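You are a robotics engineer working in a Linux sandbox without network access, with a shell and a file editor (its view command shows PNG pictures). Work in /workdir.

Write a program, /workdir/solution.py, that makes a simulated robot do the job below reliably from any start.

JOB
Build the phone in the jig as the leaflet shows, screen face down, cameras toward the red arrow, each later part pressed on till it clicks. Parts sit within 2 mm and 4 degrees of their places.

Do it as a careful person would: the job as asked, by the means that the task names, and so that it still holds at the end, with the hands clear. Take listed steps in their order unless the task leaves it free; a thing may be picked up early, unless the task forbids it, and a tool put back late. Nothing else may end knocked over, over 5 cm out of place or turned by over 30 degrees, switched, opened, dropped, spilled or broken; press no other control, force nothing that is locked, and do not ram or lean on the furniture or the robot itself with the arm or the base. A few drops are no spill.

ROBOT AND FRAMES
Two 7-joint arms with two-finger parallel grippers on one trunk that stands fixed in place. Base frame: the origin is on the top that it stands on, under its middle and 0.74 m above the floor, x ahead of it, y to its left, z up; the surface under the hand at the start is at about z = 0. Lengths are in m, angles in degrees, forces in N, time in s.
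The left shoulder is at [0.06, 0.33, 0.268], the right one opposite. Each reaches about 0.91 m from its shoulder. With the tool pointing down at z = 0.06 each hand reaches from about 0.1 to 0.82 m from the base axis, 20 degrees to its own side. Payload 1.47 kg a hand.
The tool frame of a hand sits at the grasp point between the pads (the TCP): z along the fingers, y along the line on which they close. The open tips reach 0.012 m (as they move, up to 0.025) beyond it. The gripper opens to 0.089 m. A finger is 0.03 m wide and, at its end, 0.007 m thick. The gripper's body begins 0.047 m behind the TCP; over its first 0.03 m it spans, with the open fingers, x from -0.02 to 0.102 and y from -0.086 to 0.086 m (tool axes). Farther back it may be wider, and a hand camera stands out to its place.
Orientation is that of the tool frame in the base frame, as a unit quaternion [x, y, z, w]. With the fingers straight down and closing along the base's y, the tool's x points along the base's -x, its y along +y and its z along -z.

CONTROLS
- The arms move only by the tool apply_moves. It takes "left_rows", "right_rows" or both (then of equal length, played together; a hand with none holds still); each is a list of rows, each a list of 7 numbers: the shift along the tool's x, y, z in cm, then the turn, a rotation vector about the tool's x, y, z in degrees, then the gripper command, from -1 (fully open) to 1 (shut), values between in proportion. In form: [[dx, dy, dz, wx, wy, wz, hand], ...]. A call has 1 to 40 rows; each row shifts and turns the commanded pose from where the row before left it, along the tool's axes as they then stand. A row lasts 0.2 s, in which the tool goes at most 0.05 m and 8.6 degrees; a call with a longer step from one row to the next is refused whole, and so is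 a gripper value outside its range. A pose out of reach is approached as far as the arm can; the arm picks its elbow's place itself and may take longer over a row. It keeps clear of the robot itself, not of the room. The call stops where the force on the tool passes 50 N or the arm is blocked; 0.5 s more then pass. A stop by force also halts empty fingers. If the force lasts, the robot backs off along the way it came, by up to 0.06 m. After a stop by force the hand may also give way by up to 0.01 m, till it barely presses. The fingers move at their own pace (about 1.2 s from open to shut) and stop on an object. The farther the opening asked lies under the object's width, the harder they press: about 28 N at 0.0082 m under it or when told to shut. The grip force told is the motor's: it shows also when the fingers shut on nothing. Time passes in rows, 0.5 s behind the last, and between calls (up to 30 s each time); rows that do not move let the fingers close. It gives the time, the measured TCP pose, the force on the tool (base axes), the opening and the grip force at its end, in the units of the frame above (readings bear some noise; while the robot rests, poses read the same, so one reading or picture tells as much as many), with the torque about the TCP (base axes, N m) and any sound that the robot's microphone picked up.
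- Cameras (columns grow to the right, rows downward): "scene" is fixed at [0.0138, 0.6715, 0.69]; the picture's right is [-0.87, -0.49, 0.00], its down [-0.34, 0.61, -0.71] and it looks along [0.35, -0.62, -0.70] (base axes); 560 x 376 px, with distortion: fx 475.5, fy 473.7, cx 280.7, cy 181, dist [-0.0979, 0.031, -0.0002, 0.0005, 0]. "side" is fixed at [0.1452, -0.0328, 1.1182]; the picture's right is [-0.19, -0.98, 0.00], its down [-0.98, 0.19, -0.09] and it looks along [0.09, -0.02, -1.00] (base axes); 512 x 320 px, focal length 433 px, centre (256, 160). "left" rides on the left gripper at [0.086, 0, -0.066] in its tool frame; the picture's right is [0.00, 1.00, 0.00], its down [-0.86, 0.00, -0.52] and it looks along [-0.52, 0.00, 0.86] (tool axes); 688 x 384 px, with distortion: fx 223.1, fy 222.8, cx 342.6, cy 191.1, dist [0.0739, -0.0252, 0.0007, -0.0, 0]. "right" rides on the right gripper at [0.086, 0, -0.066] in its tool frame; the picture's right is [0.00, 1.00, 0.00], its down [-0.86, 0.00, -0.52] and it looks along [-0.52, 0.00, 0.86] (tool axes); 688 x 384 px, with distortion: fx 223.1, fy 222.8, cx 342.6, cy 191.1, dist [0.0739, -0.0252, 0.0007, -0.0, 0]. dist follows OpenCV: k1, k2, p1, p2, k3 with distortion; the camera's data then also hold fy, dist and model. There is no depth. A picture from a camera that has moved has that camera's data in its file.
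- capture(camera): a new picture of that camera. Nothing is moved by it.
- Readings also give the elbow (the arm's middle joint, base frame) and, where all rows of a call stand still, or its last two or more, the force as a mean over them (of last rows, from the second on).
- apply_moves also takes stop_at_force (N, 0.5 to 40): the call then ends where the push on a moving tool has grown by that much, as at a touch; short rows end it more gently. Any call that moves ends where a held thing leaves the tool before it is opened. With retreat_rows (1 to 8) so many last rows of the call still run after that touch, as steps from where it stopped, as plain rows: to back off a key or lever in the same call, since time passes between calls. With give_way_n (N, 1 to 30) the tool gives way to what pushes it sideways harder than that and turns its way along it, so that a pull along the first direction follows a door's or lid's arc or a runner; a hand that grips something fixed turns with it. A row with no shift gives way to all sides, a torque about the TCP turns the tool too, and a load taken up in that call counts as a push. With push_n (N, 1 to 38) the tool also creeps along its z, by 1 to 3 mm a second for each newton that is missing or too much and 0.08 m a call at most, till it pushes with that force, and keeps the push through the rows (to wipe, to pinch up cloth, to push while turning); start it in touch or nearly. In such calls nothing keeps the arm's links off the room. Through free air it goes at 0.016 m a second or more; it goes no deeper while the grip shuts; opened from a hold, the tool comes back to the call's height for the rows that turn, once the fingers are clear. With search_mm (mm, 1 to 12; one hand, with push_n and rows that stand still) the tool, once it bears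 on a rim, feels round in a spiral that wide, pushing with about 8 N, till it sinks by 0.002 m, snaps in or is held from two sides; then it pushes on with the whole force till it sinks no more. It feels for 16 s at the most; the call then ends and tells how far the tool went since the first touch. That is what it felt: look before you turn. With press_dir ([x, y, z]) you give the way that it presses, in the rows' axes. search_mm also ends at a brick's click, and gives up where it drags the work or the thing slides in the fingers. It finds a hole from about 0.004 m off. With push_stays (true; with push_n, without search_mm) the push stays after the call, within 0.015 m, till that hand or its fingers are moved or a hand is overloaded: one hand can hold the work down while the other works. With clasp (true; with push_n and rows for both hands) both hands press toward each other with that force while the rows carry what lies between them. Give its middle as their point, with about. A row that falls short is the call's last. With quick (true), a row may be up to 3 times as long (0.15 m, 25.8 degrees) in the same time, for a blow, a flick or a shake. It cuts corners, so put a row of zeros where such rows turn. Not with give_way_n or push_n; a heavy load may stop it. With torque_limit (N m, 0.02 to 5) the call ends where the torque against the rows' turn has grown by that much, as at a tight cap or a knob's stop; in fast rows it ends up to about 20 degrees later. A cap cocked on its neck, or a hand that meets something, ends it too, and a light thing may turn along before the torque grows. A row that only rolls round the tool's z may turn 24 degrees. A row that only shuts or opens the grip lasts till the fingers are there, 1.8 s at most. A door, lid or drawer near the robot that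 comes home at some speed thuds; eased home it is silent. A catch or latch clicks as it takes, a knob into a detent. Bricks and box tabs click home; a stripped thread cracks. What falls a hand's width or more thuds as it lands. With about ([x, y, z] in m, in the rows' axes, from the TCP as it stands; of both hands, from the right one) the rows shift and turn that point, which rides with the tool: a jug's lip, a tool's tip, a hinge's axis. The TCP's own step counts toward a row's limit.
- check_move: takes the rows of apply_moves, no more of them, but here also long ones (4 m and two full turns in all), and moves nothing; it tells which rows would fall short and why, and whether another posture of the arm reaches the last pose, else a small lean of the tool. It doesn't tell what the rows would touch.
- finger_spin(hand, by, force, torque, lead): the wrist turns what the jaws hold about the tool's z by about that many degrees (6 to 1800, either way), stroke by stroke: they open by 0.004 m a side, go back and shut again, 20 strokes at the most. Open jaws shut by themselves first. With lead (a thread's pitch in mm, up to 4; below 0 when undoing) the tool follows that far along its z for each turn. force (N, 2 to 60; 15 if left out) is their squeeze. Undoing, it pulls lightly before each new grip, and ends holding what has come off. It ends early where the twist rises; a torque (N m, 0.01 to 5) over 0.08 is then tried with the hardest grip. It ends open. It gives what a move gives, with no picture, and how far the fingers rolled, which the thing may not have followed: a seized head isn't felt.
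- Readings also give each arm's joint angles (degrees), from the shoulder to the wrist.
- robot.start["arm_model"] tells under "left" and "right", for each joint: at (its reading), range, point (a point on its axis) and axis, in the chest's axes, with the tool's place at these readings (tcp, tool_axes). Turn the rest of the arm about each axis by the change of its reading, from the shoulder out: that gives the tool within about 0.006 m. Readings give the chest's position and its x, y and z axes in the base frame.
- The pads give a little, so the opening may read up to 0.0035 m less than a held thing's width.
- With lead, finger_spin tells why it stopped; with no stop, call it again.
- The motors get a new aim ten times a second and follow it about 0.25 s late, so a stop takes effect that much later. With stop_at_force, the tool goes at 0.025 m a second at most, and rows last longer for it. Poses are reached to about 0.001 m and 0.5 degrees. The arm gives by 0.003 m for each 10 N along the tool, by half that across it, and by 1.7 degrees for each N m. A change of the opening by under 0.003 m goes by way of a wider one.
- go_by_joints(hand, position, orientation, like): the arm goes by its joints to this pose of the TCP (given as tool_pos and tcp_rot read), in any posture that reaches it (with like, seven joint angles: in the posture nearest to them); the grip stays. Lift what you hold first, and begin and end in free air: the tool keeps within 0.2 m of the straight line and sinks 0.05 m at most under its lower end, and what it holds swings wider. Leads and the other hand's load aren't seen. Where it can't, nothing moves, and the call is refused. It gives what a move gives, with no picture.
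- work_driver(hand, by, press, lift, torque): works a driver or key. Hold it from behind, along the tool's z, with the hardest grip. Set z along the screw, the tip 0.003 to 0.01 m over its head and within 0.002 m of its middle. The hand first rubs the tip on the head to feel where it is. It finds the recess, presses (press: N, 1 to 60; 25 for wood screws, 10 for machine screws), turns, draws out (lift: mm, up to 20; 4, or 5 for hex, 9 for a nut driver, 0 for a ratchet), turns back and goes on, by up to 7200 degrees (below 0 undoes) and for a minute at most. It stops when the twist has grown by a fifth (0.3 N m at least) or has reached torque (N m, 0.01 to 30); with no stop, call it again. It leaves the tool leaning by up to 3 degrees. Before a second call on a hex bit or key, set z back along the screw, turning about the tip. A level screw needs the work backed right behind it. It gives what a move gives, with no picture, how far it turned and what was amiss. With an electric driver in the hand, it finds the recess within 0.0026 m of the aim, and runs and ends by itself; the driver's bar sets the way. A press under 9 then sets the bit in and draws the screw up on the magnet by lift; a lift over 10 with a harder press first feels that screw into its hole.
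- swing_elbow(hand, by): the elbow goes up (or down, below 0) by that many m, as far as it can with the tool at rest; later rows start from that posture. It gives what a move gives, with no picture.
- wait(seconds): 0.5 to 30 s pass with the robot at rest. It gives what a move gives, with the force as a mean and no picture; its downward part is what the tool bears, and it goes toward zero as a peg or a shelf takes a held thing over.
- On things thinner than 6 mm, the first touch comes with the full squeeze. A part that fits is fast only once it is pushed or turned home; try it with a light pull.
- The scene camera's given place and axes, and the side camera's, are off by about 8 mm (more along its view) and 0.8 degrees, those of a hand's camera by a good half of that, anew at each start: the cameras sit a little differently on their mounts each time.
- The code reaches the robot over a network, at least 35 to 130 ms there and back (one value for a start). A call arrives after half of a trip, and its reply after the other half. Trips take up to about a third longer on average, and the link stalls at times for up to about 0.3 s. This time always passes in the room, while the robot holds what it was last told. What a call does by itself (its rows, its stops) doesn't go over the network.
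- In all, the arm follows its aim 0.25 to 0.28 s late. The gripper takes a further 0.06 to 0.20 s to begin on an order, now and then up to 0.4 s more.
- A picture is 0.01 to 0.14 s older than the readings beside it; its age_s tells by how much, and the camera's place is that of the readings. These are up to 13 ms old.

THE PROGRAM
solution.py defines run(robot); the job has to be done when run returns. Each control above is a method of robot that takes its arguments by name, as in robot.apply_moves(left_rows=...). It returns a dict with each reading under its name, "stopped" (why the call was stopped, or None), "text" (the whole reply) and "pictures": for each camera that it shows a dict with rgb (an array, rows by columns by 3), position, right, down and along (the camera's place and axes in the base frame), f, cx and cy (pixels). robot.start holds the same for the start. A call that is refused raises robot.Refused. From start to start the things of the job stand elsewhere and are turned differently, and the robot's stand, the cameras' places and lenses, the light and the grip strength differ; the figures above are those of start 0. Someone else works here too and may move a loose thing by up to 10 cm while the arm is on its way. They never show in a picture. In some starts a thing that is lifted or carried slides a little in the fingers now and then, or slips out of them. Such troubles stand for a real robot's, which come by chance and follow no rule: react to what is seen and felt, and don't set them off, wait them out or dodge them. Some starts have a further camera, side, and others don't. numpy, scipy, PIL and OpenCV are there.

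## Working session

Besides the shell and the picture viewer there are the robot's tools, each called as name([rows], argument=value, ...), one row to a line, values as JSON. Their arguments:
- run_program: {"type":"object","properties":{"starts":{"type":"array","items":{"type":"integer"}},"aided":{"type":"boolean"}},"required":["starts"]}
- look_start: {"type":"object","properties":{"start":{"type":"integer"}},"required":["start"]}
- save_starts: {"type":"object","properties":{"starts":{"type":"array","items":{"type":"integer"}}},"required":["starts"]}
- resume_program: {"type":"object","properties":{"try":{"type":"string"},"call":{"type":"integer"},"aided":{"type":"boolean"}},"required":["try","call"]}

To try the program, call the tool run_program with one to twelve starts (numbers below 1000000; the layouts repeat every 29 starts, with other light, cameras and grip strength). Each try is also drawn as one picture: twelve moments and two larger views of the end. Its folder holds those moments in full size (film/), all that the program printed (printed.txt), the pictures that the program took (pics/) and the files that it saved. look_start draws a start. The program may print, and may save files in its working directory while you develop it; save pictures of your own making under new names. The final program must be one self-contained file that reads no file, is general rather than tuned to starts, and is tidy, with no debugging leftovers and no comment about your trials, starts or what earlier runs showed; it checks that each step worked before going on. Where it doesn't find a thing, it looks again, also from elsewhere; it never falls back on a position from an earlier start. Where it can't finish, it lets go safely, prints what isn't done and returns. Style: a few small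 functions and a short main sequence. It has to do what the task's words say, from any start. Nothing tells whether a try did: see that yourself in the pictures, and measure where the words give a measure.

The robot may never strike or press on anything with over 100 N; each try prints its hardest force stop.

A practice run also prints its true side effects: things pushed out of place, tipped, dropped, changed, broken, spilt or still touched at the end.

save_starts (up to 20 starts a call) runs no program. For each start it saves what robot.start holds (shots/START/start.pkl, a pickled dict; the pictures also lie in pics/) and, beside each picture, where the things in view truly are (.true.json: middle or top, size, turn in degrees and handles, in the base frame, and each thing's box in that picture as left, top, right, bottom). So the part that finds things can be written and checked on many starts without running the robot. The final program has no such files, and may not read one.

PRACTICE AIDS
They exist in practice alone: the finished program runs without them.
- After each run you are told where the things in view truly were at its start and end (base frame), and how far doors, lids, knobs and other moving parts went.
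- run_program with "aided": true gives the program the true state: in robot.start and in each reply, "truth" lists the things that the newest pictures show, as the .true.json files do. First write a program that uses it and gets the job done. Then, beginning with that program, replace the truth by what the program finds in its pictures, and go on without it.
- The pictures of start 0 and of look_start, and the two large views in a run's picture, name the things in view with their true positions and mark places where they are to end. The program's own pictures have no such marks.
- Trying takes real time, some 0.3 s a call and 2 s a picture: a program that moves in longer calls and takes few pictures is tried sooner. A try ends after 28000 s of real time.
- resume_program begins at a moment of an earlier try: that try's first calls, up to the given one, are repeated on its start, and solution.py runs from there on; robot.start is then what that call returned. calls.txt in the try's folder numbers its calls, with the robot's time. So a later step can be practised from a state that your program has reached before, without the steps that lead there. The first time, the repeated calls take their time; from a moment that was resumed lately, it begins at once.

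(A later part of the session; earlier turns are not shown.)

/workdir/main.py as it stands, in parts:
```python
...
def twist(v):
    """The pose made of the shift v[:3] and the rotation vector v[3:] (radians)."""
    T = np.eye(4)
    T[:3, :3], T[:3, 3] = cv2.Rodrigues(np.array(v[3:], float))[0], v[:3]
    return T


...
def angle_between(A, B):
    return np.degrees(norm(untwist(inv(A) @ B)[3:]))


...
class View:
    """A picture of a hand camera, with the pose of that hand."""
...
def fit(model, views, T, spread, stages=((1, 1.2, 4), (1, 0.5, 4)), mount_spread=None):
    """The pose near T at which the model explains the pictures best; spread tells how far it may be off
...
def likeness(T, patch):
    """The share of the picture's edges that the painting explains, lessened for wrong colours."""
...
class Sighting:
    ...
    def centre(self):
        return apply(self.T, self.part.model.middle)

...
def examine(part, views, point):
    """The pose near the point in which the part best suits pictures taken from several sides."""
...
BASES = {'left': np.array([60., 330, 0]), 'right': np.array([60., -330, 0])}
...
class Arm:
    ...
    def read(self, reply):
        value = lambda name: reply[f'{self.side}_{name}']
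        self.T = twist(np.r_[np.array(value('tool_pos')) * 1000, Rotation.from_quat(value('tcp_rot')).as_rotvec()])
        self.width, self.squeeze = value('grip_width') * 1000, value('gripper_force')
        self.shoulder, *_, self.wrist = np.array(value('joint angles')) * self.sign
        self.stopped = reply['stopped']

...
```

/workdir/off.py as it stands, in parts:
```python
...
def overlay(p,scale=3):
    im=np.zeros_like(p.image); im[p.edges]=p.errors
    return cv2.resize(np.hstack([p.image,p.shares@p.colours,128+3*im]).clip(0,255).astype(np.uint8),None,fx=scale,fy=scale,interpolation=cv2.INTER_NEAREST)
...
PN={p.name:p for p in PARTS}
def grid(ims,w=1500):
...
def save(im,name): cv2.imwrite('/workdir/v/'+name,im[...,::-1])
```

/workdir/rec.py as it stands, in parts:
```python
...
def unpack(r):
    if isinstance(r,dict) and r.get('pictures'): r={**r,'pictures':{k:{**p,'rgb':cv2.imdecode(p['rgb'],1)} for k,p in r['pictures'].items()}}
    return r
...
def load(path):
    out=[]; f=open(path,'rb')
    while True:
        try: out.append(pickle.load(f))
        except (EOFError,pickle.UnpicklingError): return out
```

```bash
cd /workdir && export OMP_NUM_THREADS=1 OPENBLAS_NUM_THREADS=1; cat > t37.py <<'E'
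import pickle,sys,re
from main import *
np.set_printoptions(suppress=True,precision=1,linewidth=200)
def track(run):
    R=pickle.load(open(f'runs/{run}/lite.pkl','rb')); get=lambda r,h:twist(np.r_[np.array(r[h+'_tool_pos'])*1000,Rotation.from_quat(r[h+'_tcp_rot']).as_rotvec()])
    aim={h:get(R[0][2],h) for h in BASES}; out={}
    for i,(n,k,r) in enumerate(R):
        if n=='go_by_joints': h=k['hand']; aim[h]=twist(np.r_[np.array(k['position'])*1000,Rotation.from_quat(k['orientation']).as_rotvec()]); rows=[]
        elif n=='apply_moves':
            h='left' if 'left_rows' in k else 'right'; rows=k[h+'_rows']
            for w in rows: aim[h]=aim[h]@twist(np.r_[np.array(w[:3])*10,np.radians(w[3:6])])
        else: continue
        T=get(r,h); out[i]=(h,n[:5],len(rows),[x for x in k if 'rows' not in x and n=='apply_moves'],T[:3,3].round(),'err',(T-aim[h])[:3,3],round(angle_between(T,aim[h]),1),np.round(r[h+'_joint angles']).astype(int),r['text'][:60])
        if r['stopped'] or 'push_n' in k or 'commanded pose' in r['text']: aim[h]=T
    return out
if __name__=='__main__':
  for a in sys.argv[1:]:
    run,x,y=a.split(':'); o=track(run)
    for i in range(int(x),int(y)+1):
        if i in o: print(i,*o[i])
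    print()
E
python t37.py 027_start31:236:263 027_start32:185:207
```

```text
236 left apply 21 [] [308. 469.  52.] err [-0.  -0.9 -0.2] 0.2 [  12   -4  -46  152    6   48 -161] 
238 left apply 3 [] [308. 470.  41.] err [-0.1 -0.8  0.7] 0.3 [  12   -1  -46  152    9   46 -164] 
239 left apply 3 ['stop_at_force'] [308. 470.  36.] err [-0.2 -0.6  0.7] 0.3 [  12    0  -46  152   10   45 -165] 
240 left apply 2 [] [308. 470.  36.] err [-0.4 -0.6  0. ] 0.3 [  12    0  -46  152   10   45 -165] 
241 left apply 2 [] [307. 470.  36.] err [-1.1 -0.5  0. ] 0.3 [  12    0  -46  152   10   45 -165] 
242 left apply 2 [] [310. 471.  56.] err [1.3 1.  0.2] 0.3 [  12   -4  -46  151    5   48 -161] 
244 left apply 26 [] [305. 283.  67.] err [ 1.1 -0.5  1.9] 0.2 [ 50 -59 -64 180 -82  48  61] 
246 left apply 3 [] [304. 283.  53.] err [-0.2 -0.1  0.6] 0.2 [ 51 -54 -68 180 -88  44  64] 
247 left apply 7 ['stop_at_force'] [304. 283.  49.] err [-0.4 -0.2  2.5] 0.2 [ 52 -52 -70 180 -90  43  66] stopped in row 6 (left hand): the force on the tool changed 
248 left apply 3 ['push_n', 'press_dir', 'search_mm'] [302. 284.  48.] err [-1.1  0.6 -1. ] 0.1 [ 52 -52 -70 180 -91  43  66] the left tool went since the first touch: [-0.001, -0.0001, 
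249 left apply 2 ['push_n', 'press_dir', 'give_way_n'] [302. 283.  47.] err [-0.3 -0.1 -0.8] 0.1 [ 52 -52 -70 180 -91  43  66] 
250 left apply 2 [] [302. 284.  58.] err [ 0.2  0.6 -0.6] 0.1 [ 50 -57 -67 181 -86  47  62] 
252 left apply 16 [] [207. 217.  69.] err [-0.7 -0.6  1.9] 0.4 [ 69 -62 -51 180 -51  62 130] 
255 left apply 19 [] [256. 355.  68.] err [0.2 0.5 1. ] 0.4 [ 26 -30 -30 170 -27  55 170] 
258 left apply 17 [] [232. 691. 318.] err [ 2.6 -1.8 -1.9] 0.4 [ 14 -38 -58 116 -32  88 119] 
261 right apply 37 [] [194. 286.  40.] err [ 0.7 -2.5 -6.3] 0.5 [  48   61   41   68  -21   71 -113] 
262 right apply 6 [] [194. 285.  40.] err [ 0.7 -2.8 -6.4] 0.5 [  48   61   41   68  -21   71 -113] 
263 right apply 2 [] [193. 285.  67.] err [-0.  -2.6 -4.3] 0.5 [  48   58   42   68  -20   74 -112] 

185 right apply 2 [] [314.  35.  45.] err [ 0.9  0.1 -0.8] 0.2 [ 41  48  32  89 -35  97 174] 
186 right apply 2 [] [313.  35.  46.] err [ 0.9  0.1 -0.4] 0.2 [ 41  48  32  89 -35  97 174] 
187 right apply 8 ['stop_at_force'] [313.  35.  40.] err [ 0.5 -0.2  1.5] 0.2 [ 40  49  33  89 -36  97 175] stopped in row 8 (right hand): the force on the tool changed
188 right apply 3 ['push_n', 'press_dir', 'search_mm'] [313.  35.  40.] err [0.2 0.4 0. ] 0.3 [ 41  49  32  88 -36  97 175] the right tool went since the first touch: [0.0002, 0.0003, 
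189 right apply 2 ['push_n', 'press_dir', 'give_way_n'] [313.  35.  40.] err [ 0.1  0.4 -0.2] 0.0 [ 41  49  32  88 -36  97 175] 
190 right apply 2 [] [313.  34.  52.] err [ 0.1 -1.1  0.2] 0.0 [ 40  47  32  89 -35  98 174] 
191 right apply 4 [] [313.  34. 108.] err [-0.  -1.4  0.4] 0.2 [ 40  42  33  88 -32 103 172] 
192 right apply 2 [] [313.  34. 107.] err [-0.4 -1.   0.3] 0.0 [ 40  42  33  88 -32 103 172] 
195 right apply 17 [] [ 375. -196.  108.] err [ 4.3 -0.5 -0.3] 0.3 [ -6 -15  29 152  11  41 134] 
196 right apply 6 [] [ 375. -196.  108.] err [ 4.3 -0.4 -0.3] 0.3 [ -6 -15  29 152  11  41 134] 
198 right apply 2 [] [ 391. -167.  108.] err [ 2.8 -0.5 -0.2] 0.3 [ -8   1  38 136 -10  57 157] 
201 right apply 12 [] [ 216. -159.  106.] err [ 0.5 -0.6 -2.1] 0.1 [ 13 -36  45 162  18  58 128] 
205 right apply 4 [] [ 287. -224.   50.] err [-1.6 -3.5 -3.1] 0.2 [-13 -20  62 164 -15  40 128] 
206 right apply 6 [] [ 288. -223.   51.] err [-1.5 -3.4 -2.9] 0.3 [-13 -20  62 165 -15  40 128] 
207 right apply 2 [] [ 288. -222.   76.] err [-1.  -2.  -2.7] 0.4 [ -5 -26  55 164  -9  45 122] 
```

```bash
cd /workdir && cat > part.sh <<'E'
#!/bin/bash
# part.sh run name lines
awk -v n="$2" 'index($0,"examined " n){p=1} p{print} /== built|GAVE/{if(p && index($0,n)) exit}' runs/$1/log.txt | grep -v -E 'straight|^[0-9/]* press [35] ' | head -$3 | sed 's/stopped in row.*//; s/examined/ex/' | cut -c1-135
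E
chmod +x part.sh; echo 47; ./part.sh 027_start47 earpiece 32; echo 36; ./part.sh 027_start36 selfie 22; echo 53; ./part.sh 027_start53 wide 34
```

```text
47
239/54 ex earpiece 2 0.57 [524.0 318.3 4.9] -155.41 90.00 T[524 318   4] y-66.0 t90 z[0 8]
242/55 ex earpiece 3 0.46 [524.0 318.0 4.4] 24.78 90.00 T[524 318   4] y-66.0 t90 z[0 8]
243/55 plan earpiece left 13.06 lean 30 0 0 headings -155.22 90.00 False 0
246/56 before grip 0.84 0.46 [524.0 318.1 4.5] T[524 318   4] y-66.0 t90 z[0 8]
253/56 gripped [0.7 0.2 0.3] 12.70 15.00
258/56 set down [-0.6 0.1 6.5]
266/58 ex earpiece 2 0.63 [369.3 435.3 5.2] -88.11 180.00 T[369 435   5] y-88.0 t180 z[3 7]
269/59 ex earpiece 3 0.63 [369.3 435.3 5.1] -88.23 180.00 T[369 435   5] y-88.0 t180 z[3 7]
270/59 plan earpiece left 7.07 lean 62 -72.56 0 headings 91.77 90.00 False 0
273/60 before grip 0.84 0.65 [369.3 435.4 5.1] T[369 435   5] y-88.0 t180 z[3 7]
275/60 blocked [-0.3 0.7 5.3]
275/60 TROUBLE the fingers met something
282/62 ex earpiece 2 0.67 [369.5 435.7 4.6] -87.82 180.00 T[369 435   5] y-88.0 t180 z[3 7]
285/63 ex earpiece 3 0.56 [369.4 435.5 5.2] -87.66 180.00 T[369 435   5] y-88.0 t180 z[3 7]
286/63 plan earpiece left 7.13 lean 62 -72.56 0 headings -87.66 90.00 False 0
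289/64 before grip 0.76 0.56 [369.5 435.5 5.0] T[369 435   5] y-88.0 t180 z[3 7]
293/64 gripped [0.2 -0.2 0.2] 13.10 15.60
298/64 set down [0.1 -1.2 6.2]
306/66 ex earpiece 2 0.63 [369.4 437.0 6.4] 90.55 90.00 T[370 437   7] y-89.0 t90 z[ 3 11]
309/67 ex earpiece 3 0.51 [369.3 436.8 7.2] 90.70 90.00 T[370 437   7] y-89.0 t90 z[ 3 11]
310/67 plan earpiece left 6.90 lean 3 57 0 headings -89.30 90.00 False 0
313/68 before grip 0.81 0.50 [369.3 436.8 7.0] T[370 437   7] y-89.0 t90 z[ 3 11]
317/68 blocked [-0.0 -0.4 3.6]
317/68 TROUBLE the fingers met something
324/70 ex earpiece 2 0.60 [369.4 436.5 6.8] -89.95 90.00 T[370 437   7] y-89.0 t90 z[ 3 11]
327/71 ex earpiece 3 0.60 [369.5 436.5 6.7] 90.01 90.00 T[370 437   7] y-89.0 t90 z[ 3 11]
328/71 plan earpiece left 12.90 lean 3 57 0 headings -89.99 90.00 False 0
331/72 before grip 0.78 0.60 [369.5 436.5 6.7] T[370 437   7] y-89.0 t90 z[ 3 11]
333/72 blocked [0.6 0.1 3.9]
333/72 TROUBLE the fingers met something
340/74 ex earpiece 2 0.60 [369.4 436.4 6.7] 90.15 90.00 T[370 437   7] y-89.0 t90 z[ 3 11]
343/75 ex earpiece 3 0.59 [369.4 436.4 6.6] 90.28 90.00 T[370 437   7] y-89.0 t90 z[ 3 11]
36
329/55 ex selfie camera 2 0.59 [476.2 246.0 1.8] -120.82 180.00 T[476 246   2] y-31.0 t180 z[0 5]
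341/56 ex selfie camera 3 0.51 [476.2 246.0 1.7] -120.94 180.00 T[476 246   2] y-31.0 t180 z[0 5]
342/56 plan selfie camera left 12.08 lean 30 0 0 headings 149.06 90.00 False 0
345/57 before grip 0.74 0.59 [476.2 246.0 1.8] T[476 246   2] y-31.0 t180 z[0 5]
355/57 gripped [-0.5 -0.9 -0.6] 7.80 22.90
360/57 set down [-2.7 -2.0 9.6]
370/59 ex selfie camera 2 0.36 [358.7 472.3 7.5] 179.37 90.00 T[358 472   7] y-91.0 t90 z[ 3 11]
373/60 ex selfie camera 3 0.32 [358.6 472.3 7.4] 179.22 90.00 T[358 472   7] y-91.0 t90 z[ 3 11]
385/64 ex selfie camera 2 0 [473.8 248.0 11.0] -0.00 0.00 T[358 472   7] y-91.0 t90 z[ 3 11]
391/66 ex selfie camera 2 0.17 [32.4 282.2 8.1] 13.69 0.00 T[358 472   7] y-91.0 t90 z[ 3 11]
394/67 ex selfie camera 3 0.17 [32.3 282.1 8.2] 12.77 0.00 T[358 472   7] y-91.0 t90 z[ 3 11]
402/69 ex selfie camera 2 0.15 [115.3 330.2 8.4] 17.99 0.00 T[358 472   7] y-91.0 t90 z[ 3 11]
407/70 ex selfie camera 3 0.16 [115.1 330.1 8.4] 21.82 0.00 T[358 472   7] y-91.0 t90 z[ 3 11]
419/72 ex selfie camera 2 0.17 [115.9 -329.7 9.5] 35.38 0.00 T[358 472   7] y-91.0 t90 z[ 3 11]
424/73 ex selfie camera 3 0.16 [115.7 -329.7 9.1] 45.68 0.00 T[358 472   7] y-91.0 t90 z[ 3 11]
440/75 ex selfie camera 2 0.18 [270.5 360.7 15.2] 70.44 0.00 T[358 472   7] y-91.0 t90 z[ 3 11]
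443/76 ex selfie camera 3 0.18 [270.5 360.6 15.4] 70.63 0.00 T[358 472   7] y-91.0 t90 z[ 3 11]
451/78 ex selfie camera 2 0.21 [355.4 266.9 11.5] 69.57 0.00 T[358 472   7] y-91.0 t90 z[ 3 11]
454/79 ex selfie camera 3 0.21 [355.7 265.8 10.5] 69.84 0.00 T[358 472   7] y-91.0 t90 z[ 3 11]
455/79 plan selfie camera left 7.19 lean 3 57 0 headings -0.78 90.00 False 0
459/80 before grip 0.57 0.35 [358.6 472.3 7.4] T[358 472   7] y-91.0 t90 z[ 3 11]
461/80 blocked [0.0 0.5 3.2]
53
562/88 ex wide camera 2 0.72 [342.9 305.2 1.5] -95.19 180.00 T[343 305   2] y-96.0 t180 z[0 4]
565/89 ex wide camera 3 0.72 [343.0 305.3 1.6] -95.16 180.00 T[343 305   2] y-96.0 t180 z[0 4]
566/89 plan wide camera left 9.76 lean 30 0 0 headings 84.84 -0.00 False 0
569/90 before grip 0.55 0.71 [343.0 305.3 1.6] T[343 305   2] y-96.0 t180 z[0 4]
575/90 gripped [0.1 -0.1 -0.2] 12.70 14.30
581/90 set down [1.5 -0.1 -0.9]
589/92 ex wide camera 2 0.76 [176.5 555.0 1.0] 179.95 180.00 T[176 555   2] y180.0 t180 z[0 4]
592/93 ex wide camera 3 0.75 [176.5 555.0 1.2] 179.96 180.00 T[176 555   2] y180.0 t180 z[0 4]
593/93 plan wide camera left 3.94 lean 62 -82.49 0 headings -0.04 -0.00 False 0
596/94 before grip 0.81 0.77 [176.5 555.0 1.2] T[176 555   2] y180.0 t180 z[0 4]
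608/94 gripped [0.5 1.3 0.8] 13.10 14.60
613/94 set down [-0.6 -0.1 -0.1]
621/96 ex wide camera 2 0.65 [172.6 555.0 6.4] 0.63 90.00 T[172 555   7] y0.0 t90 z[ 0 13]
624/97 ex wide camera 3 0.64 [172.6 555.0 6.2] 0.60 90.00 T[172 555   7] y0.0 t90 z[ 0 13]
625/97 plan wide camera left 3.82 lean 3 57 0 headings -179.40 -0.00 False 0
628/98 before grip 0.92 0.68 [172.6 555.1 6.1] T[172 555   7] y0.0 t90 z[ 0 13]
634/98 gripped [-0.4 -0.3 -0.2] 12.60 14.90
639/98 set down [-0.6 1.2 -0.3]
647/100 ex wide camera 2 0.86 [175.6 555.5 2.6] -0.60 0.00 T[176 556   2] y179.0 t0 z[0 4]
648/100 plan wide camera left 0.93 lean 30 0 0 headings 179.40 -90.03 True 0
651/101 before grip 0.90 0.83 [175.6 555.6 2.6] T[176 556   2] y179.0 t0 z[0 4]
659/101 gripped [0.2 0.4 -0.3] 12.90 14.60
663/102 in hand 0.67 [0.1 0.2 -0.0] [-0.0 0.8 -0.1] 12.90 T[329 168  38] y-90.0 t0 z[36 41]
670/102 touch [-0.1 0.6 0.4] -1
672/102 == built wide camera cpu 215 t 1064.00
```

```bash
cd /workdir && export OMP_NUM_THREADS=1 OPENBLAS_NUM_THREADS=1; cat > pics.py <<'E'
import pickle,sys,cv2,numpy as np
from off import grid,save
def pic(run,calls):
    f=open(f'/workdir/runs/{run}/rec.pkl','rb'); out=[]
    for i in range(max(calls)+1):
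        n,k,r=pickle.load(f)
        if i in calls and r.get('pictures'):
            im=cv2.imdecode(list(r['pictures'].values())[0]['rgb'],1).copy(); cv2.putText(im,'%s %d'%(run[-2:],i),(5,15),0,.5,(255,255,0)); out.append(im)
    return out
if __name__=='__main__':
    ims=[]
    for a in sys.argv[1:]:
        run,c=a.split(':'); ims+=pic(run,[int(x) for x in c.split(',')])
    save(grid(ims,1400),'a.png')
E
python pics.py 027_start47:266,313 027_start36:370,459; echo 29; ./part.sh 027_start29 zoom 24; echo 55;  ./part.sh 027_start55 vibration 12;  echo 30;  ./part.sh 027_start30 wide 50 | grep -v before
```

```text
29
694/111 ex zoom camera 2 0.55 [468.5 300.0 1.7] -136.27 180.00 T[468 300   2] y-47.0 t180 z[0 4]
697/112 ex zoom camera 3 0.52 [468.4 300.0 1.5] -136.42 180.00 T[468 300   2] y-47.0 t180 z[0 4]
698/112 plan zoom camera left 11.01 lean 30 0 0 headings -136.42 90.00 False 0
701/113 before grip 0.49 0.53 [468.4 300.0 1.5] T[468 300   2] y-47.0 t180 z[0 4]
710/113 gripped [0.1 -0.5 0.3] 11.00 15.50
715/113 set down [2.0 -1.8 8.5]
725/115 ex zoom camera 2 0.34 [358.7 464.0 8.6] 0.38 90.00 T[358 464   9] y180.0 t90 z[ 3 14]
728/116 ex zoom camera 3 0.30 [358.7 463.9 8.6] 0.86 90.00 T[358 464   9] y180.0 t90 z[ 3 14]
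744/120 ex zoom camera 2 0.28 [454.3 302.6 -0.4] 1.76 78.09 T[358 464   9] y180.0 t90 z[ 3 14]
749/121 ex zoom camera 3 0.28 [452.8 284.8 0.7] 177.12 110.80 T[358 464   9] y180.0 t90 z[ 3 14]
755/123 ex zoom camera 2 0.18 [197.7 311.2 -1.9] 176.27 90.00 T[358 464   9] y180.0 t90 z[ 3 14]
760/124 ex zoom camera 3 0.18 [195.3 320.8 -0.7] -115.45 90.00 T[358 464   9] y180.0 t90 z[ 3 14]
769/126 ex zoom camera 2 0.13 [-17.9 337.7 15.5] 43.04 90.00 T[358 464   9] y180.0 t90 z[ 3 14]
777/128 ex zoom camera 2 0.35 [364.4 328.1 2.3] -93.80 90.00 T[358 464   9] y180.0 t90 z[ 3 14]
780/129 ex zoom camera 3 0.32 [360.7 328.0 0.4] -93.05 90.00 T[358 464   9] y180.0 t90 z[ 3 14]
790/131 ex zoom camera 2 0.20 [112.1 -364.9 -3.7] 139.72 76.06 T[358 464   9] y180.0 t90 z[ 3 14]
793/132 ex zoom camera 3 0.18 [110.9 -367.4 -4.4] 147.14 90.00 T[358 464   9] y180.0 t90 z[ 3 14]
801/134 ex zoom camera 2 0.25 [100.1 278.0 -2.1] 129.60 90.00 T[358 464   9] y180.0 t90 z[ 3 14]
805/135 ex zoom camera 3 0.15 [99.6 277.8 -1.2] 130.64 90.00 T[358 464   9] y180.0 t90 z[ 3 14]
808/135 plan zoom camera left 6.90 lean 3 57 0 headings 86.95 90.00 False 0
811/136 before grip 0.74 0.38 [360.9 327.8 0.7] T[358 464   9] y180.0 t90 z[ 3 14]
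821/136 blocked [1.2 0.4 9.8]
821/136 TROUBLE the fingers met something
830/138 ex zoom camera 2 0.28 [321.9 331.3 5.2] 86.35 90.00 T[358 464   9] y180.0 t90 z[ 3 14]
55
345/63 ex vibration motor 2 0 [423.7 174.5 11.0] -0.00 0.00 T[217 329   5] y119.0 t90 z[-2 11]
359/67 ex vibration motor 2 0.35 [409.1 296.5 13.9] 25.44 0.00 T[217 329   5] y119.0 t90 z[-2 11]
362/68 ex vibration motor 3 0.34 [409.0 296.3 14.4] 1.77 0.00 T[217 329   5] y119.0 t90 z[-2 11]
362/68 rival card reader 0.58 True
368/70 ex vibration motor 2 0.18 [330.1 79.8 17.8] -90.88 90.00 T[217 329   5] y119.0 t90 z[-2 11]
371/71 ex vibration motor 3 0.16 [330.1 79.7 18.0] -90.43 90.00 T[217 329   5] y119.0 t90 z[-2 11]
377/73 ex vibration motor 2 0.12 [358.7 229.1 10.7] 30.06 0.00 T[217 329   5] y119.0 t90 z[-2 11]
383/75 ex vibration motor 2 0.20 [217.3 329.1 4.9] 29.23 90.00 T[217 329   5] y119.0 t90 z[-2 11]
386/76 ex vibration motor 3 0.18 [217.2 329.1 4.8] 28.91 90.00 T[217 329   5] y119.0 t90 z[-2 11]
392/78 ex vibration motor 2 0.09 [361.5 183.9 6.1] 98.06 99.72 T[217 329   5] y119.0 t90 z[-2 11]
400/80 ex vibration motor 2 0.17 [403.5 -259.6 16.2] -89.61 90.00 T[217 329   5] y119.0 t90 z[-2 11]
403/81 ex vibration motor 3 0.18 [400.7 -259.5 8.2] 90.68 90.00 T[217 329   5] y119.0 t90 z[-2 11]
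30
554/91 ex wide camera 2 0.66 [376.7 1.8 6.8] 45.80 90.00 T[377   2   7] y135.0 t90 z[ 0 13]
557/92 ex wide camera 3 0.56 [376.8 1.8 6.5] 46.24 90.00 T[377   2   7] y135.0 t90 z[ 0 13]
558/92 plan wide camera left 6.90 lean 3 57 0 headings -133.76 90.00 False 0
573/93 gripped [-0.7 0.0 -1.0] 13.40 12.80
578/93 set down [0.1 0.9 6.9]
586/95 ex wide camera 2 0.52 [360.4 470.5 12.2] -179.20 90.00 T[361 471  10] y-180.0 t90 z[ 3 16]
589/96 ex wide camera 3 0.43 [360.4 470.6 12.2] -179.32 90.00 T[361 471  10] y-180.0 t90 z[ 3 16]
605/100 ex wide camera 2 0.35 [345.1 27.6 8.1] -0.13 90.00 T[361 471  10] y-180.0 t90 z[ 3 16]
610/101 ex wide camera 3 0.35 [344.4 26.3 7.5] -179.69 90.00 T[361 471  10] y-180.0 t90 z[ 3 16]
622/103 ex wide camera 2 0.36 [11.2 -365.3 -3.8] 41.33 90.00 T[361 471  10] y-180.0 t90 z[ 3 16]
628/104 ex wide camera 3 0.29 [9.3 -363.1 -4.0] 40.02 90.00 T[361 471  10] y-180.0 t90 z[ 3 16]
633/104 plan wide camera left 7.38 lean 3 57 0 headings 0.68 90.00 False 0
640/105 gripped [1.6 1.1 2.9] 1.70 4.40
641/105 TROUBLE the grip missed
648/107 ex wide camera 2 0.49 [360.5 471.0 9.8] -179.51 90.00 T[361 471  10] y-89.0 t90 z[ 3 16]
651/108 ex wide camera 3 0.50 [360.5 471.0 9.7] -179.31 90.00 T[361 471  10] y-89.0 t90 z[ 3 16]
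652/108 plan wide camera left 13.00 lean 30 0 0 headings 90.69 90.00 False 0
659/109 gripped [1.1 0.3 1.9] 4.50 20.70
664/109 set down [-0.8 0.4 3.2]
674/111 ex wide camera 2 0.57 [358.5 475.1 9.9] 179.74 90.00 T[359 475  10] y-1.0 t90 z[ 3 16]
677/112 ex wide camera 3 0.54 [358.4 475.1 9.7] 179.60 90.00 T[359 475  10] y-1.0 t90 z[ 3 16]
678/112 plan wide camera left 13.18 lean 30 0 0 headings -90.40 90.00 False 0
685/113 gripped [0.6 -0.2 1.8] 4.20 21.30
690/113 set down [1.4 0.4 3.2]
698/115 ex wide camera 2 0.50 [356.6 480.5 9.6] 179.93 90.00 T[357 481  10] y-14.0 t90 z[ 3 16]
703/116 ex wide camera 3 0.53 [357.2 480.5 9.4] -0.19 90.00 T[357 481  10] y-14.0 t90 z[ 3 16]
704/116 plan wide camera left 6.90 lean 3 57 0 headings 179.81 90.00 False 0
712/117 gripped [-0.2 0.4 0.0] 13.50 13.40
717/117 set down [0.7 1.3 6.0]
725/119 ex wide camera 2 0.52 [358.7 480.0 9.7] -179.75 90.00 T[359 480  10] y90.0 t90 z[ 3 16]
728/120 ex wide camera 3 0.50 [359.5 480.0 9.8] 0.19 90.00 T[359 480  10] y90.0 t90 z[ 3 16]
729/120 plan wide camera left 12.90 lean 3 57 0 headings -179.81 90.00 False 0
740/121 gripped [0.5 0.5 0.1] 13.10 12.60
745/121 set down [-1.8 -0.9 5.4]
753/123 ex wide camera 2 0.67 [352.5 478.9 11.0] 0.60 0.00 T[353 479  12] y0.0 t0 z[10 14]
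754/123 plan wide camera left 4.00 lean 30 0 0 headings 90.60 -90.16 True 0
761/124 gripped [0.7 -1.1 -1.0] 12.90 12.90
765/125 in hand 0.65 [0.1 0.4 0.1] [0.5 0.2 -0.3] 12.90 T[329  66  42] y-180.0 t2 z[40 44]
769/125 touch [0.2 -0.4 0.2] 0
770/125 search [-0.1 -0.1 -0.6] 0 
780/125 press mainboard [-0.2 -0.5 6.6] 2
789/125 press wide camera [0.4 -0.3 -0.8] 2
798/125 press phone chassis [0.2 0.3 1.9] 2
```

View /workdir/v/a.png

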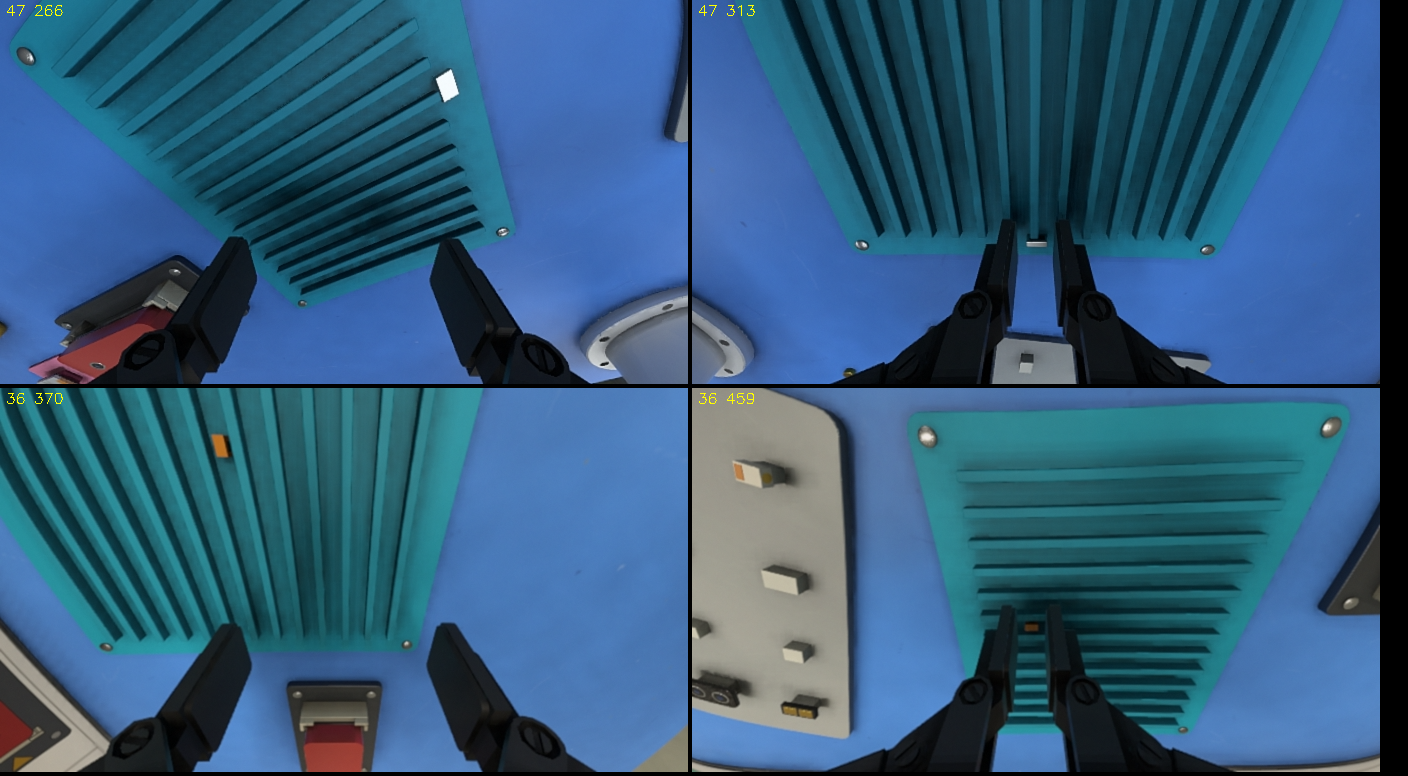

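```bash
cd /workdir && export OMP_NUM_THREADS=1 OPENBLAS_NUM_THREADS=1; cat >> off.py <<'E'
def load(run,upto):
    f=open(f'/workdir/runs/{run}/rec.pkl','rb'); b=pickle.load(open(f'/workdir/runs/{run}/state_0.pkl','rb')); V={}; arms={a.side:a for a in b.arms}; truth={}
    b.arms[0].room.gaps=b.arms[0].room.gaps.astype(np.float32)
    for i in range(upto+1):
        try: n,k,r=pickle.load(f)
        except Exception: break
        if 'left_tool_pos' in r:
            for a in b.arms: a.read(r)
        for t in r.get('truth',[]) or []: truth={**truth,t['name']:t}
        if n=='capture': V[i]=View(rec.unpack(r)['pictures'][k['camera']],arms[k['camera']]); V[i].truth=truth
    b.spots={PN[p.name]:[Sighting(PN[p.name],x.T,x.score) for x in s] for p,s in b.spots.items()}
    return b,V
E
cat > t38.py <<'E'
from off import *
ims=[]
for run,name,calls,pt in (('027_start55','vibration motor',(380,383,386),(217,329,5)),('027_start36','selfie camera',(367,370,373),(358,472,7)),('027_start29','zoom camera',(722,725,728),(358,464,9))):
    b,V=load(run,max(calls)); vs=[V[k] for k in V if min(calls)-3<=k<=max(calls)][-3:]
    f=examine(PN[name],vs,np.array(pt)); T,ps=fit(f.part.model,vs,f.T,[.001]*6,((1,.5,1),))
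    print(name,f.score,f.centre,[likeness(T,p) for p in ps],[1-np.sum(p.errors**2)/np.sum(p.contrast**2) for p in ps],[ (round(s.score,2),s.centre.round()) for s in b.spots[PN[name]][:7]])
    ims+=[overlay(p,4) for p in ps]
save(grid(ims,1500),'a.png')
E
python t38.py; for s in 35 36 41; do echo == $s; grep -B4 -A7 'lost on the way' runs/027_start$s/log.txt | grep -v -E 'straight|before grip|^--' | sed 's/stopped in row \([0-9]*\).*/row \1/; s/examined/ex/' | cut -c1-130 | head -$([ $s = 35 ] && echo 48 || echo 26); done
```

```text
vibration motor 0.18479868064912963 [217.24 329.06   4.82] [np.float64(0.3394304045562347), np.float64(0.6119482924313695), np.float64(0.39078627831224305)] [np.float32(0.42321914), np.float32(0.74928904), np.float32(0.46482784)] [(np.float32(0.43), array([424., 175.,   9.])), (np.float32(0.33), array([409., 286.,   9.])), (np.float32(0.25), array([222., 327.,   6.])), (np.float32(0.2), array([ 402., -260.,    6.])), (np.float32(0.2), array([ -48., -232.,    6.])), (np.float32(0.2), array([ 363., -261.,    6.])), (np.float32(0.2), array([ -48., -352.,    6.]))]
selfie camera 0.3149993167401853 [358.64 472.31   7.38] [np.float64(0.7582048908797454), np.float64(0.6998726989477013), np.float64(0.5585617082224367)] [np.float32(0.80629265), np.float32(0.7317949), np.float32(0.57562727)] [(np.float32(0.42), array([474., 248.,   9.])), (np.float32(0.36), array([ 31., 283.,   9.])), (np.float32(0.35), array([114., 330.,   9.])), (np.float32(0.35), array([ 115., -331.,    9.])), (np.float32(0.33), array([272., 358.,   9.])), (np.float32(0.3), array([354., 268.,   9.])), (np.float32(0.29), array([301., 285.,   9.]))]
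zoom camera 0.2980553358694613 [358.74 463.94   8.58] [np.float64(0.606494166960609), np.float64(0.693840554538469), np.float64(0.4712058454219389)] [np.float32(0.66185176), np.float32(0.8039644), np.float32(0.544867)] [(np.float32(0.41), array([463., 301.,   9.])), (np.float32(0.32), array([198., 328.,   6.])), (np.float32(0.29), array([-35., 348.,   6.])), (np.float32(0.28), array([368., 329.,   6.])), (np.float32(0.27), array([ 112., -379.,    6.])), (np.float32(0.27), array([108., 278.,   6.])), (np.float32(0.27), array([410., 326.,   6.]))]
== 35
243/53 plan touch screen right 6.10 lean 45 0 0 headings 109.81 90.07 True 0
251/54 gripped [-0.1 0.2 0.2] 57.90 8.70
254/54 carry False 52.70 0.00 row 15
254/54 TROUBLE the part was lost on the way
265/56 ex touch screen 2 0.93 [296.4 14.8 17.6] -88.27 2.44 T[296  15  18] y-88.0 t2 z[14 22]
266/56 plan touch screen left 4.01 lean 30 0 0 headings -88.27 -90.09 True 0
269/56 TROUBLE the hand did not get to the part
283/58 ex touch screen 2 0.89 [296.4 14.2 17.5] -88.33 2.33 T[296  15  18] y-88.0 t2 z[14 22]
284/58 plan touch screen left 4.70 lean 18 0 0 headings 91.67 89.91 True 0
287/58 TROUBLE the hand did not get to the part
374/70 plan phone chassis right 0.81 lean 30 0 0 headings 109.89 90.07 True 0
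386/71 gripped [-0.6 0.1 -0.1] 54.30 8.60
389/71 carry False 49.70 0.20 row 14
389/71 TROUBLE the part was lost on the way
396/73 ex phone chassis 2 0.85 [235.3 -170.4 14.3] -26.86 0.01 T[ 236 -171   15] y-27.0 t0 z[13 16]
397/73 plan phone chassis right 1.19 lean 30 0 0 headings 153.14 90.07 True 0
405/74 gripped [0.5 -0.6 -0.3] 54.20 8.80
412/75 in hand 0.52 [0.5 -0.4 0.6] [0.1 -0.8 0.1] 54.20 T[314  30  33] y-90.0 t1 z[30 35]
422/75 touch [0.1 -0.3 1.2] 0
1053/142 plan board cover right 2.15 lean 18 0 0 headings -95.97 -89.93 True 0
1065/143 gripped [-0.2 -0.3 0.4] 53.30 9.50
1068/143 carry False 47.70 0.00 row 17
1068/143 TROUBLE the part was lost on the way
1077/145 ex board cover 2 0.55 [318.8 40.4 24.3] -90.66 5.18 T[319  41  24] y-91.0 t7 z[17 31]
1078/145 plan board cover left 4.08 lean 30 0 0 headings -90.66 -90.09 True 0
1087/146 gripped [0.0 -0.1 0.1] 53.10 9.60
1091/147 in hand 0.67 [-0.3 -0.2 -0.2] [-0.7 0.7 0.2] 53.10 T[313  66  41] y-90.0 t3 z[35 46]
1101/147 touch [0.5 -0.3 3.2] 0
1102/147 search [0.3 -0.1 -0.5] -1 row 3
1143/153 plan camera bezel left 0.91 lean 30 0 0 headings 94.23 -90.09 True 0
1153/154 gripped [0.5 0.4 -0.0] 20.00 10.30
1156/154 carry False 14.10 0.00 row 24
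1156/154 TROUBLE the part was lost on the way
1163/156 ex camera bezel 2 0.16 [343.5 108.4 5.6] -0.46 12.71
1166/157 ex camera bezel 3 0.20 [343.5 108.2 5.3] -1.38 6.87
1180/161 ex camera bezel 2 0.08 [461.2 264.9 4.1] 98.34 28.86
1186/163 ex camera bezel 2 0.16 [282.5 108.6 6.0] 2.79 13.05
1189/164 ex camera bezel 3 0.18 [282.8 108.7 5.3] 2.75 11.05
1195/166 ex camera bezel 2 0.16 [343.4 108.1 5.1] -0.92 8.30
== 36
901/165 plan vibration motor left 6.98 lean 45 0 0 headings -163.75 0.12 True 0
912/166 gripped [0.1 -0.1 0.2] 9.20 11.90
915/166 carry False 3.50 0.00 row 4
915/166 TROUBLE the part was lost on the way
927/168 ex vibration motor 2 0 [595.9 388.4 10.0] -0.00 0.00 T[621 310   2] y-68.0 t0 z[0 4]
939/172 ex vibration motor 2 0.50 [621.2 310.0 1.7] 24.54 16.82 T[621 310   2] y-68.0 t0 z[0 4]
945/173 ex vibration motor 3 0.52 [621.3 310.0 1.8] 25.46 16.46 T[621 310   2] y-68.0 t0 z[0 4]
946/173 plan vibration motor left 13.16 lean 30 0 0 headings 147.23 0.12 True 0
953/174 gripped [-0.3 -1.0 1.5] 4.00 0.10
1189/200 plan chip shield left 4.40 lean 18 0 0 headings 159.70 0.12 True 0
1201/201 gripped [-0.4 0.8 0.4] 26.50 10.10
1204/201 carry False 21.70 0.10 row 1
1204/201 TROUBLE the part was lost on the way
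1214/203 ex chip shield 2 0.75 [331.1 209.6 14.5] 124.04 0.00 T[331 209  15] y-56.0 t180 z[13 16]
1215/203 plan chip shield left 2.62 lean 18 0 0 headings -145.96 0.12 True 0
1218/203 TROUBLE the hand did not get to the part
1225/205 ex chip shield 2 0.65 [331.0 209.8 14.6] 123.92 0.00 T[331 209  15] y-56.0 t180 z[13 16]
1226/205 plan chip shield left 3.04 lean 30 0 0 headings 33.92 0.12 True 0
1242/206 gripped [0.2 0.7 0.4] 27.00 11.50
== 41
157/40 plan touch screen right 3.90 lean 30 0 0 headings 88.37 90.05 True 0
167/41 gripped [-0.3 -0.1 0.4] 58.10 10.20
170/41 carry False 52.60 0.10 row 30
170/41 TROUBLE the part was lost on the way
184/43 ex touch screen 2 0.92 [261.2 -8.7 11.7] 41.73 15.82 T[261  -9  12] y43.0 t15 z[ 0 24]
185/43 plan touch screen right 2.78 lean 18 0 0 headings -138.27 90.05 True 0
195/44 gripped [0.4 0.5 1.2] 57.60 9.80
200/45 in hand 0.52 [0.1 -0.3 1.0] [2.3 0.5 -0.1] 57.30 T[315 130  32] y-90.0 t1 z[30 34]
210/45 touch [-0.2 0.6 3.7] -1
211/45 search [0.3 -0.1 0.6] -1 row 3
252/52 plan selfie camera left 5.23 lean 18 0 0 headings 119.50 -0.09 True 0
262/53 gripped [0.4 -0.4 -0.1] 8.10 20.10
265/53 carry False 2.90 0.10 row 13
265/53 TROUBLE the part was lost on the way
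272/55 ex selfie camera 2 0.15 [344.6 88.7 10.0] -0.86 90.00 T[313 154  20] y45.0 t0 z[18 23]
275/56 ex selfie camera 3 0.14 [344.6 88.7 10.0] -0.86 90.00 T[313 154  20] y45.0 t0 z[18 23]
289/60 ex selfie camera 2 0.09 [301.1 77.6 23.0] -0.56 0.00 T[313 154  20] y45.0 t0 z[18 23]
295/62 ex selfie camera 2 0.72 [313.1 153.6 21.0] 44.85 0.00 T[313 154  20] y45.0 t0 z[18 23]
296/62 plan selfie camera left 3.36 lean 30 0 0 headings -135.15 -0.09 True 0
479/81 plan vibration motor left 0.42 lean 30 0 0 headings 22.93 -0.09 True 0
491/82 gripped [0.7 -0.5 -0.0] 9.10 19.20
494/82 carry False 3.60 0.10 row 4
494/82 TROUBLE the part was lost on the way
503/84 ex vibration motor 2 0.78 [225.6 137.0 1.4] 25.77 0.00 T[225 137   2] y-37.0 t180 z[0 4]
504/84 plan vibration motor left 0.33 lean 30 0 0 headings 25.77 -0.09 True 0
519/85 gripped [-0.3 -0.3 -0.2] 9.30 18.60
```

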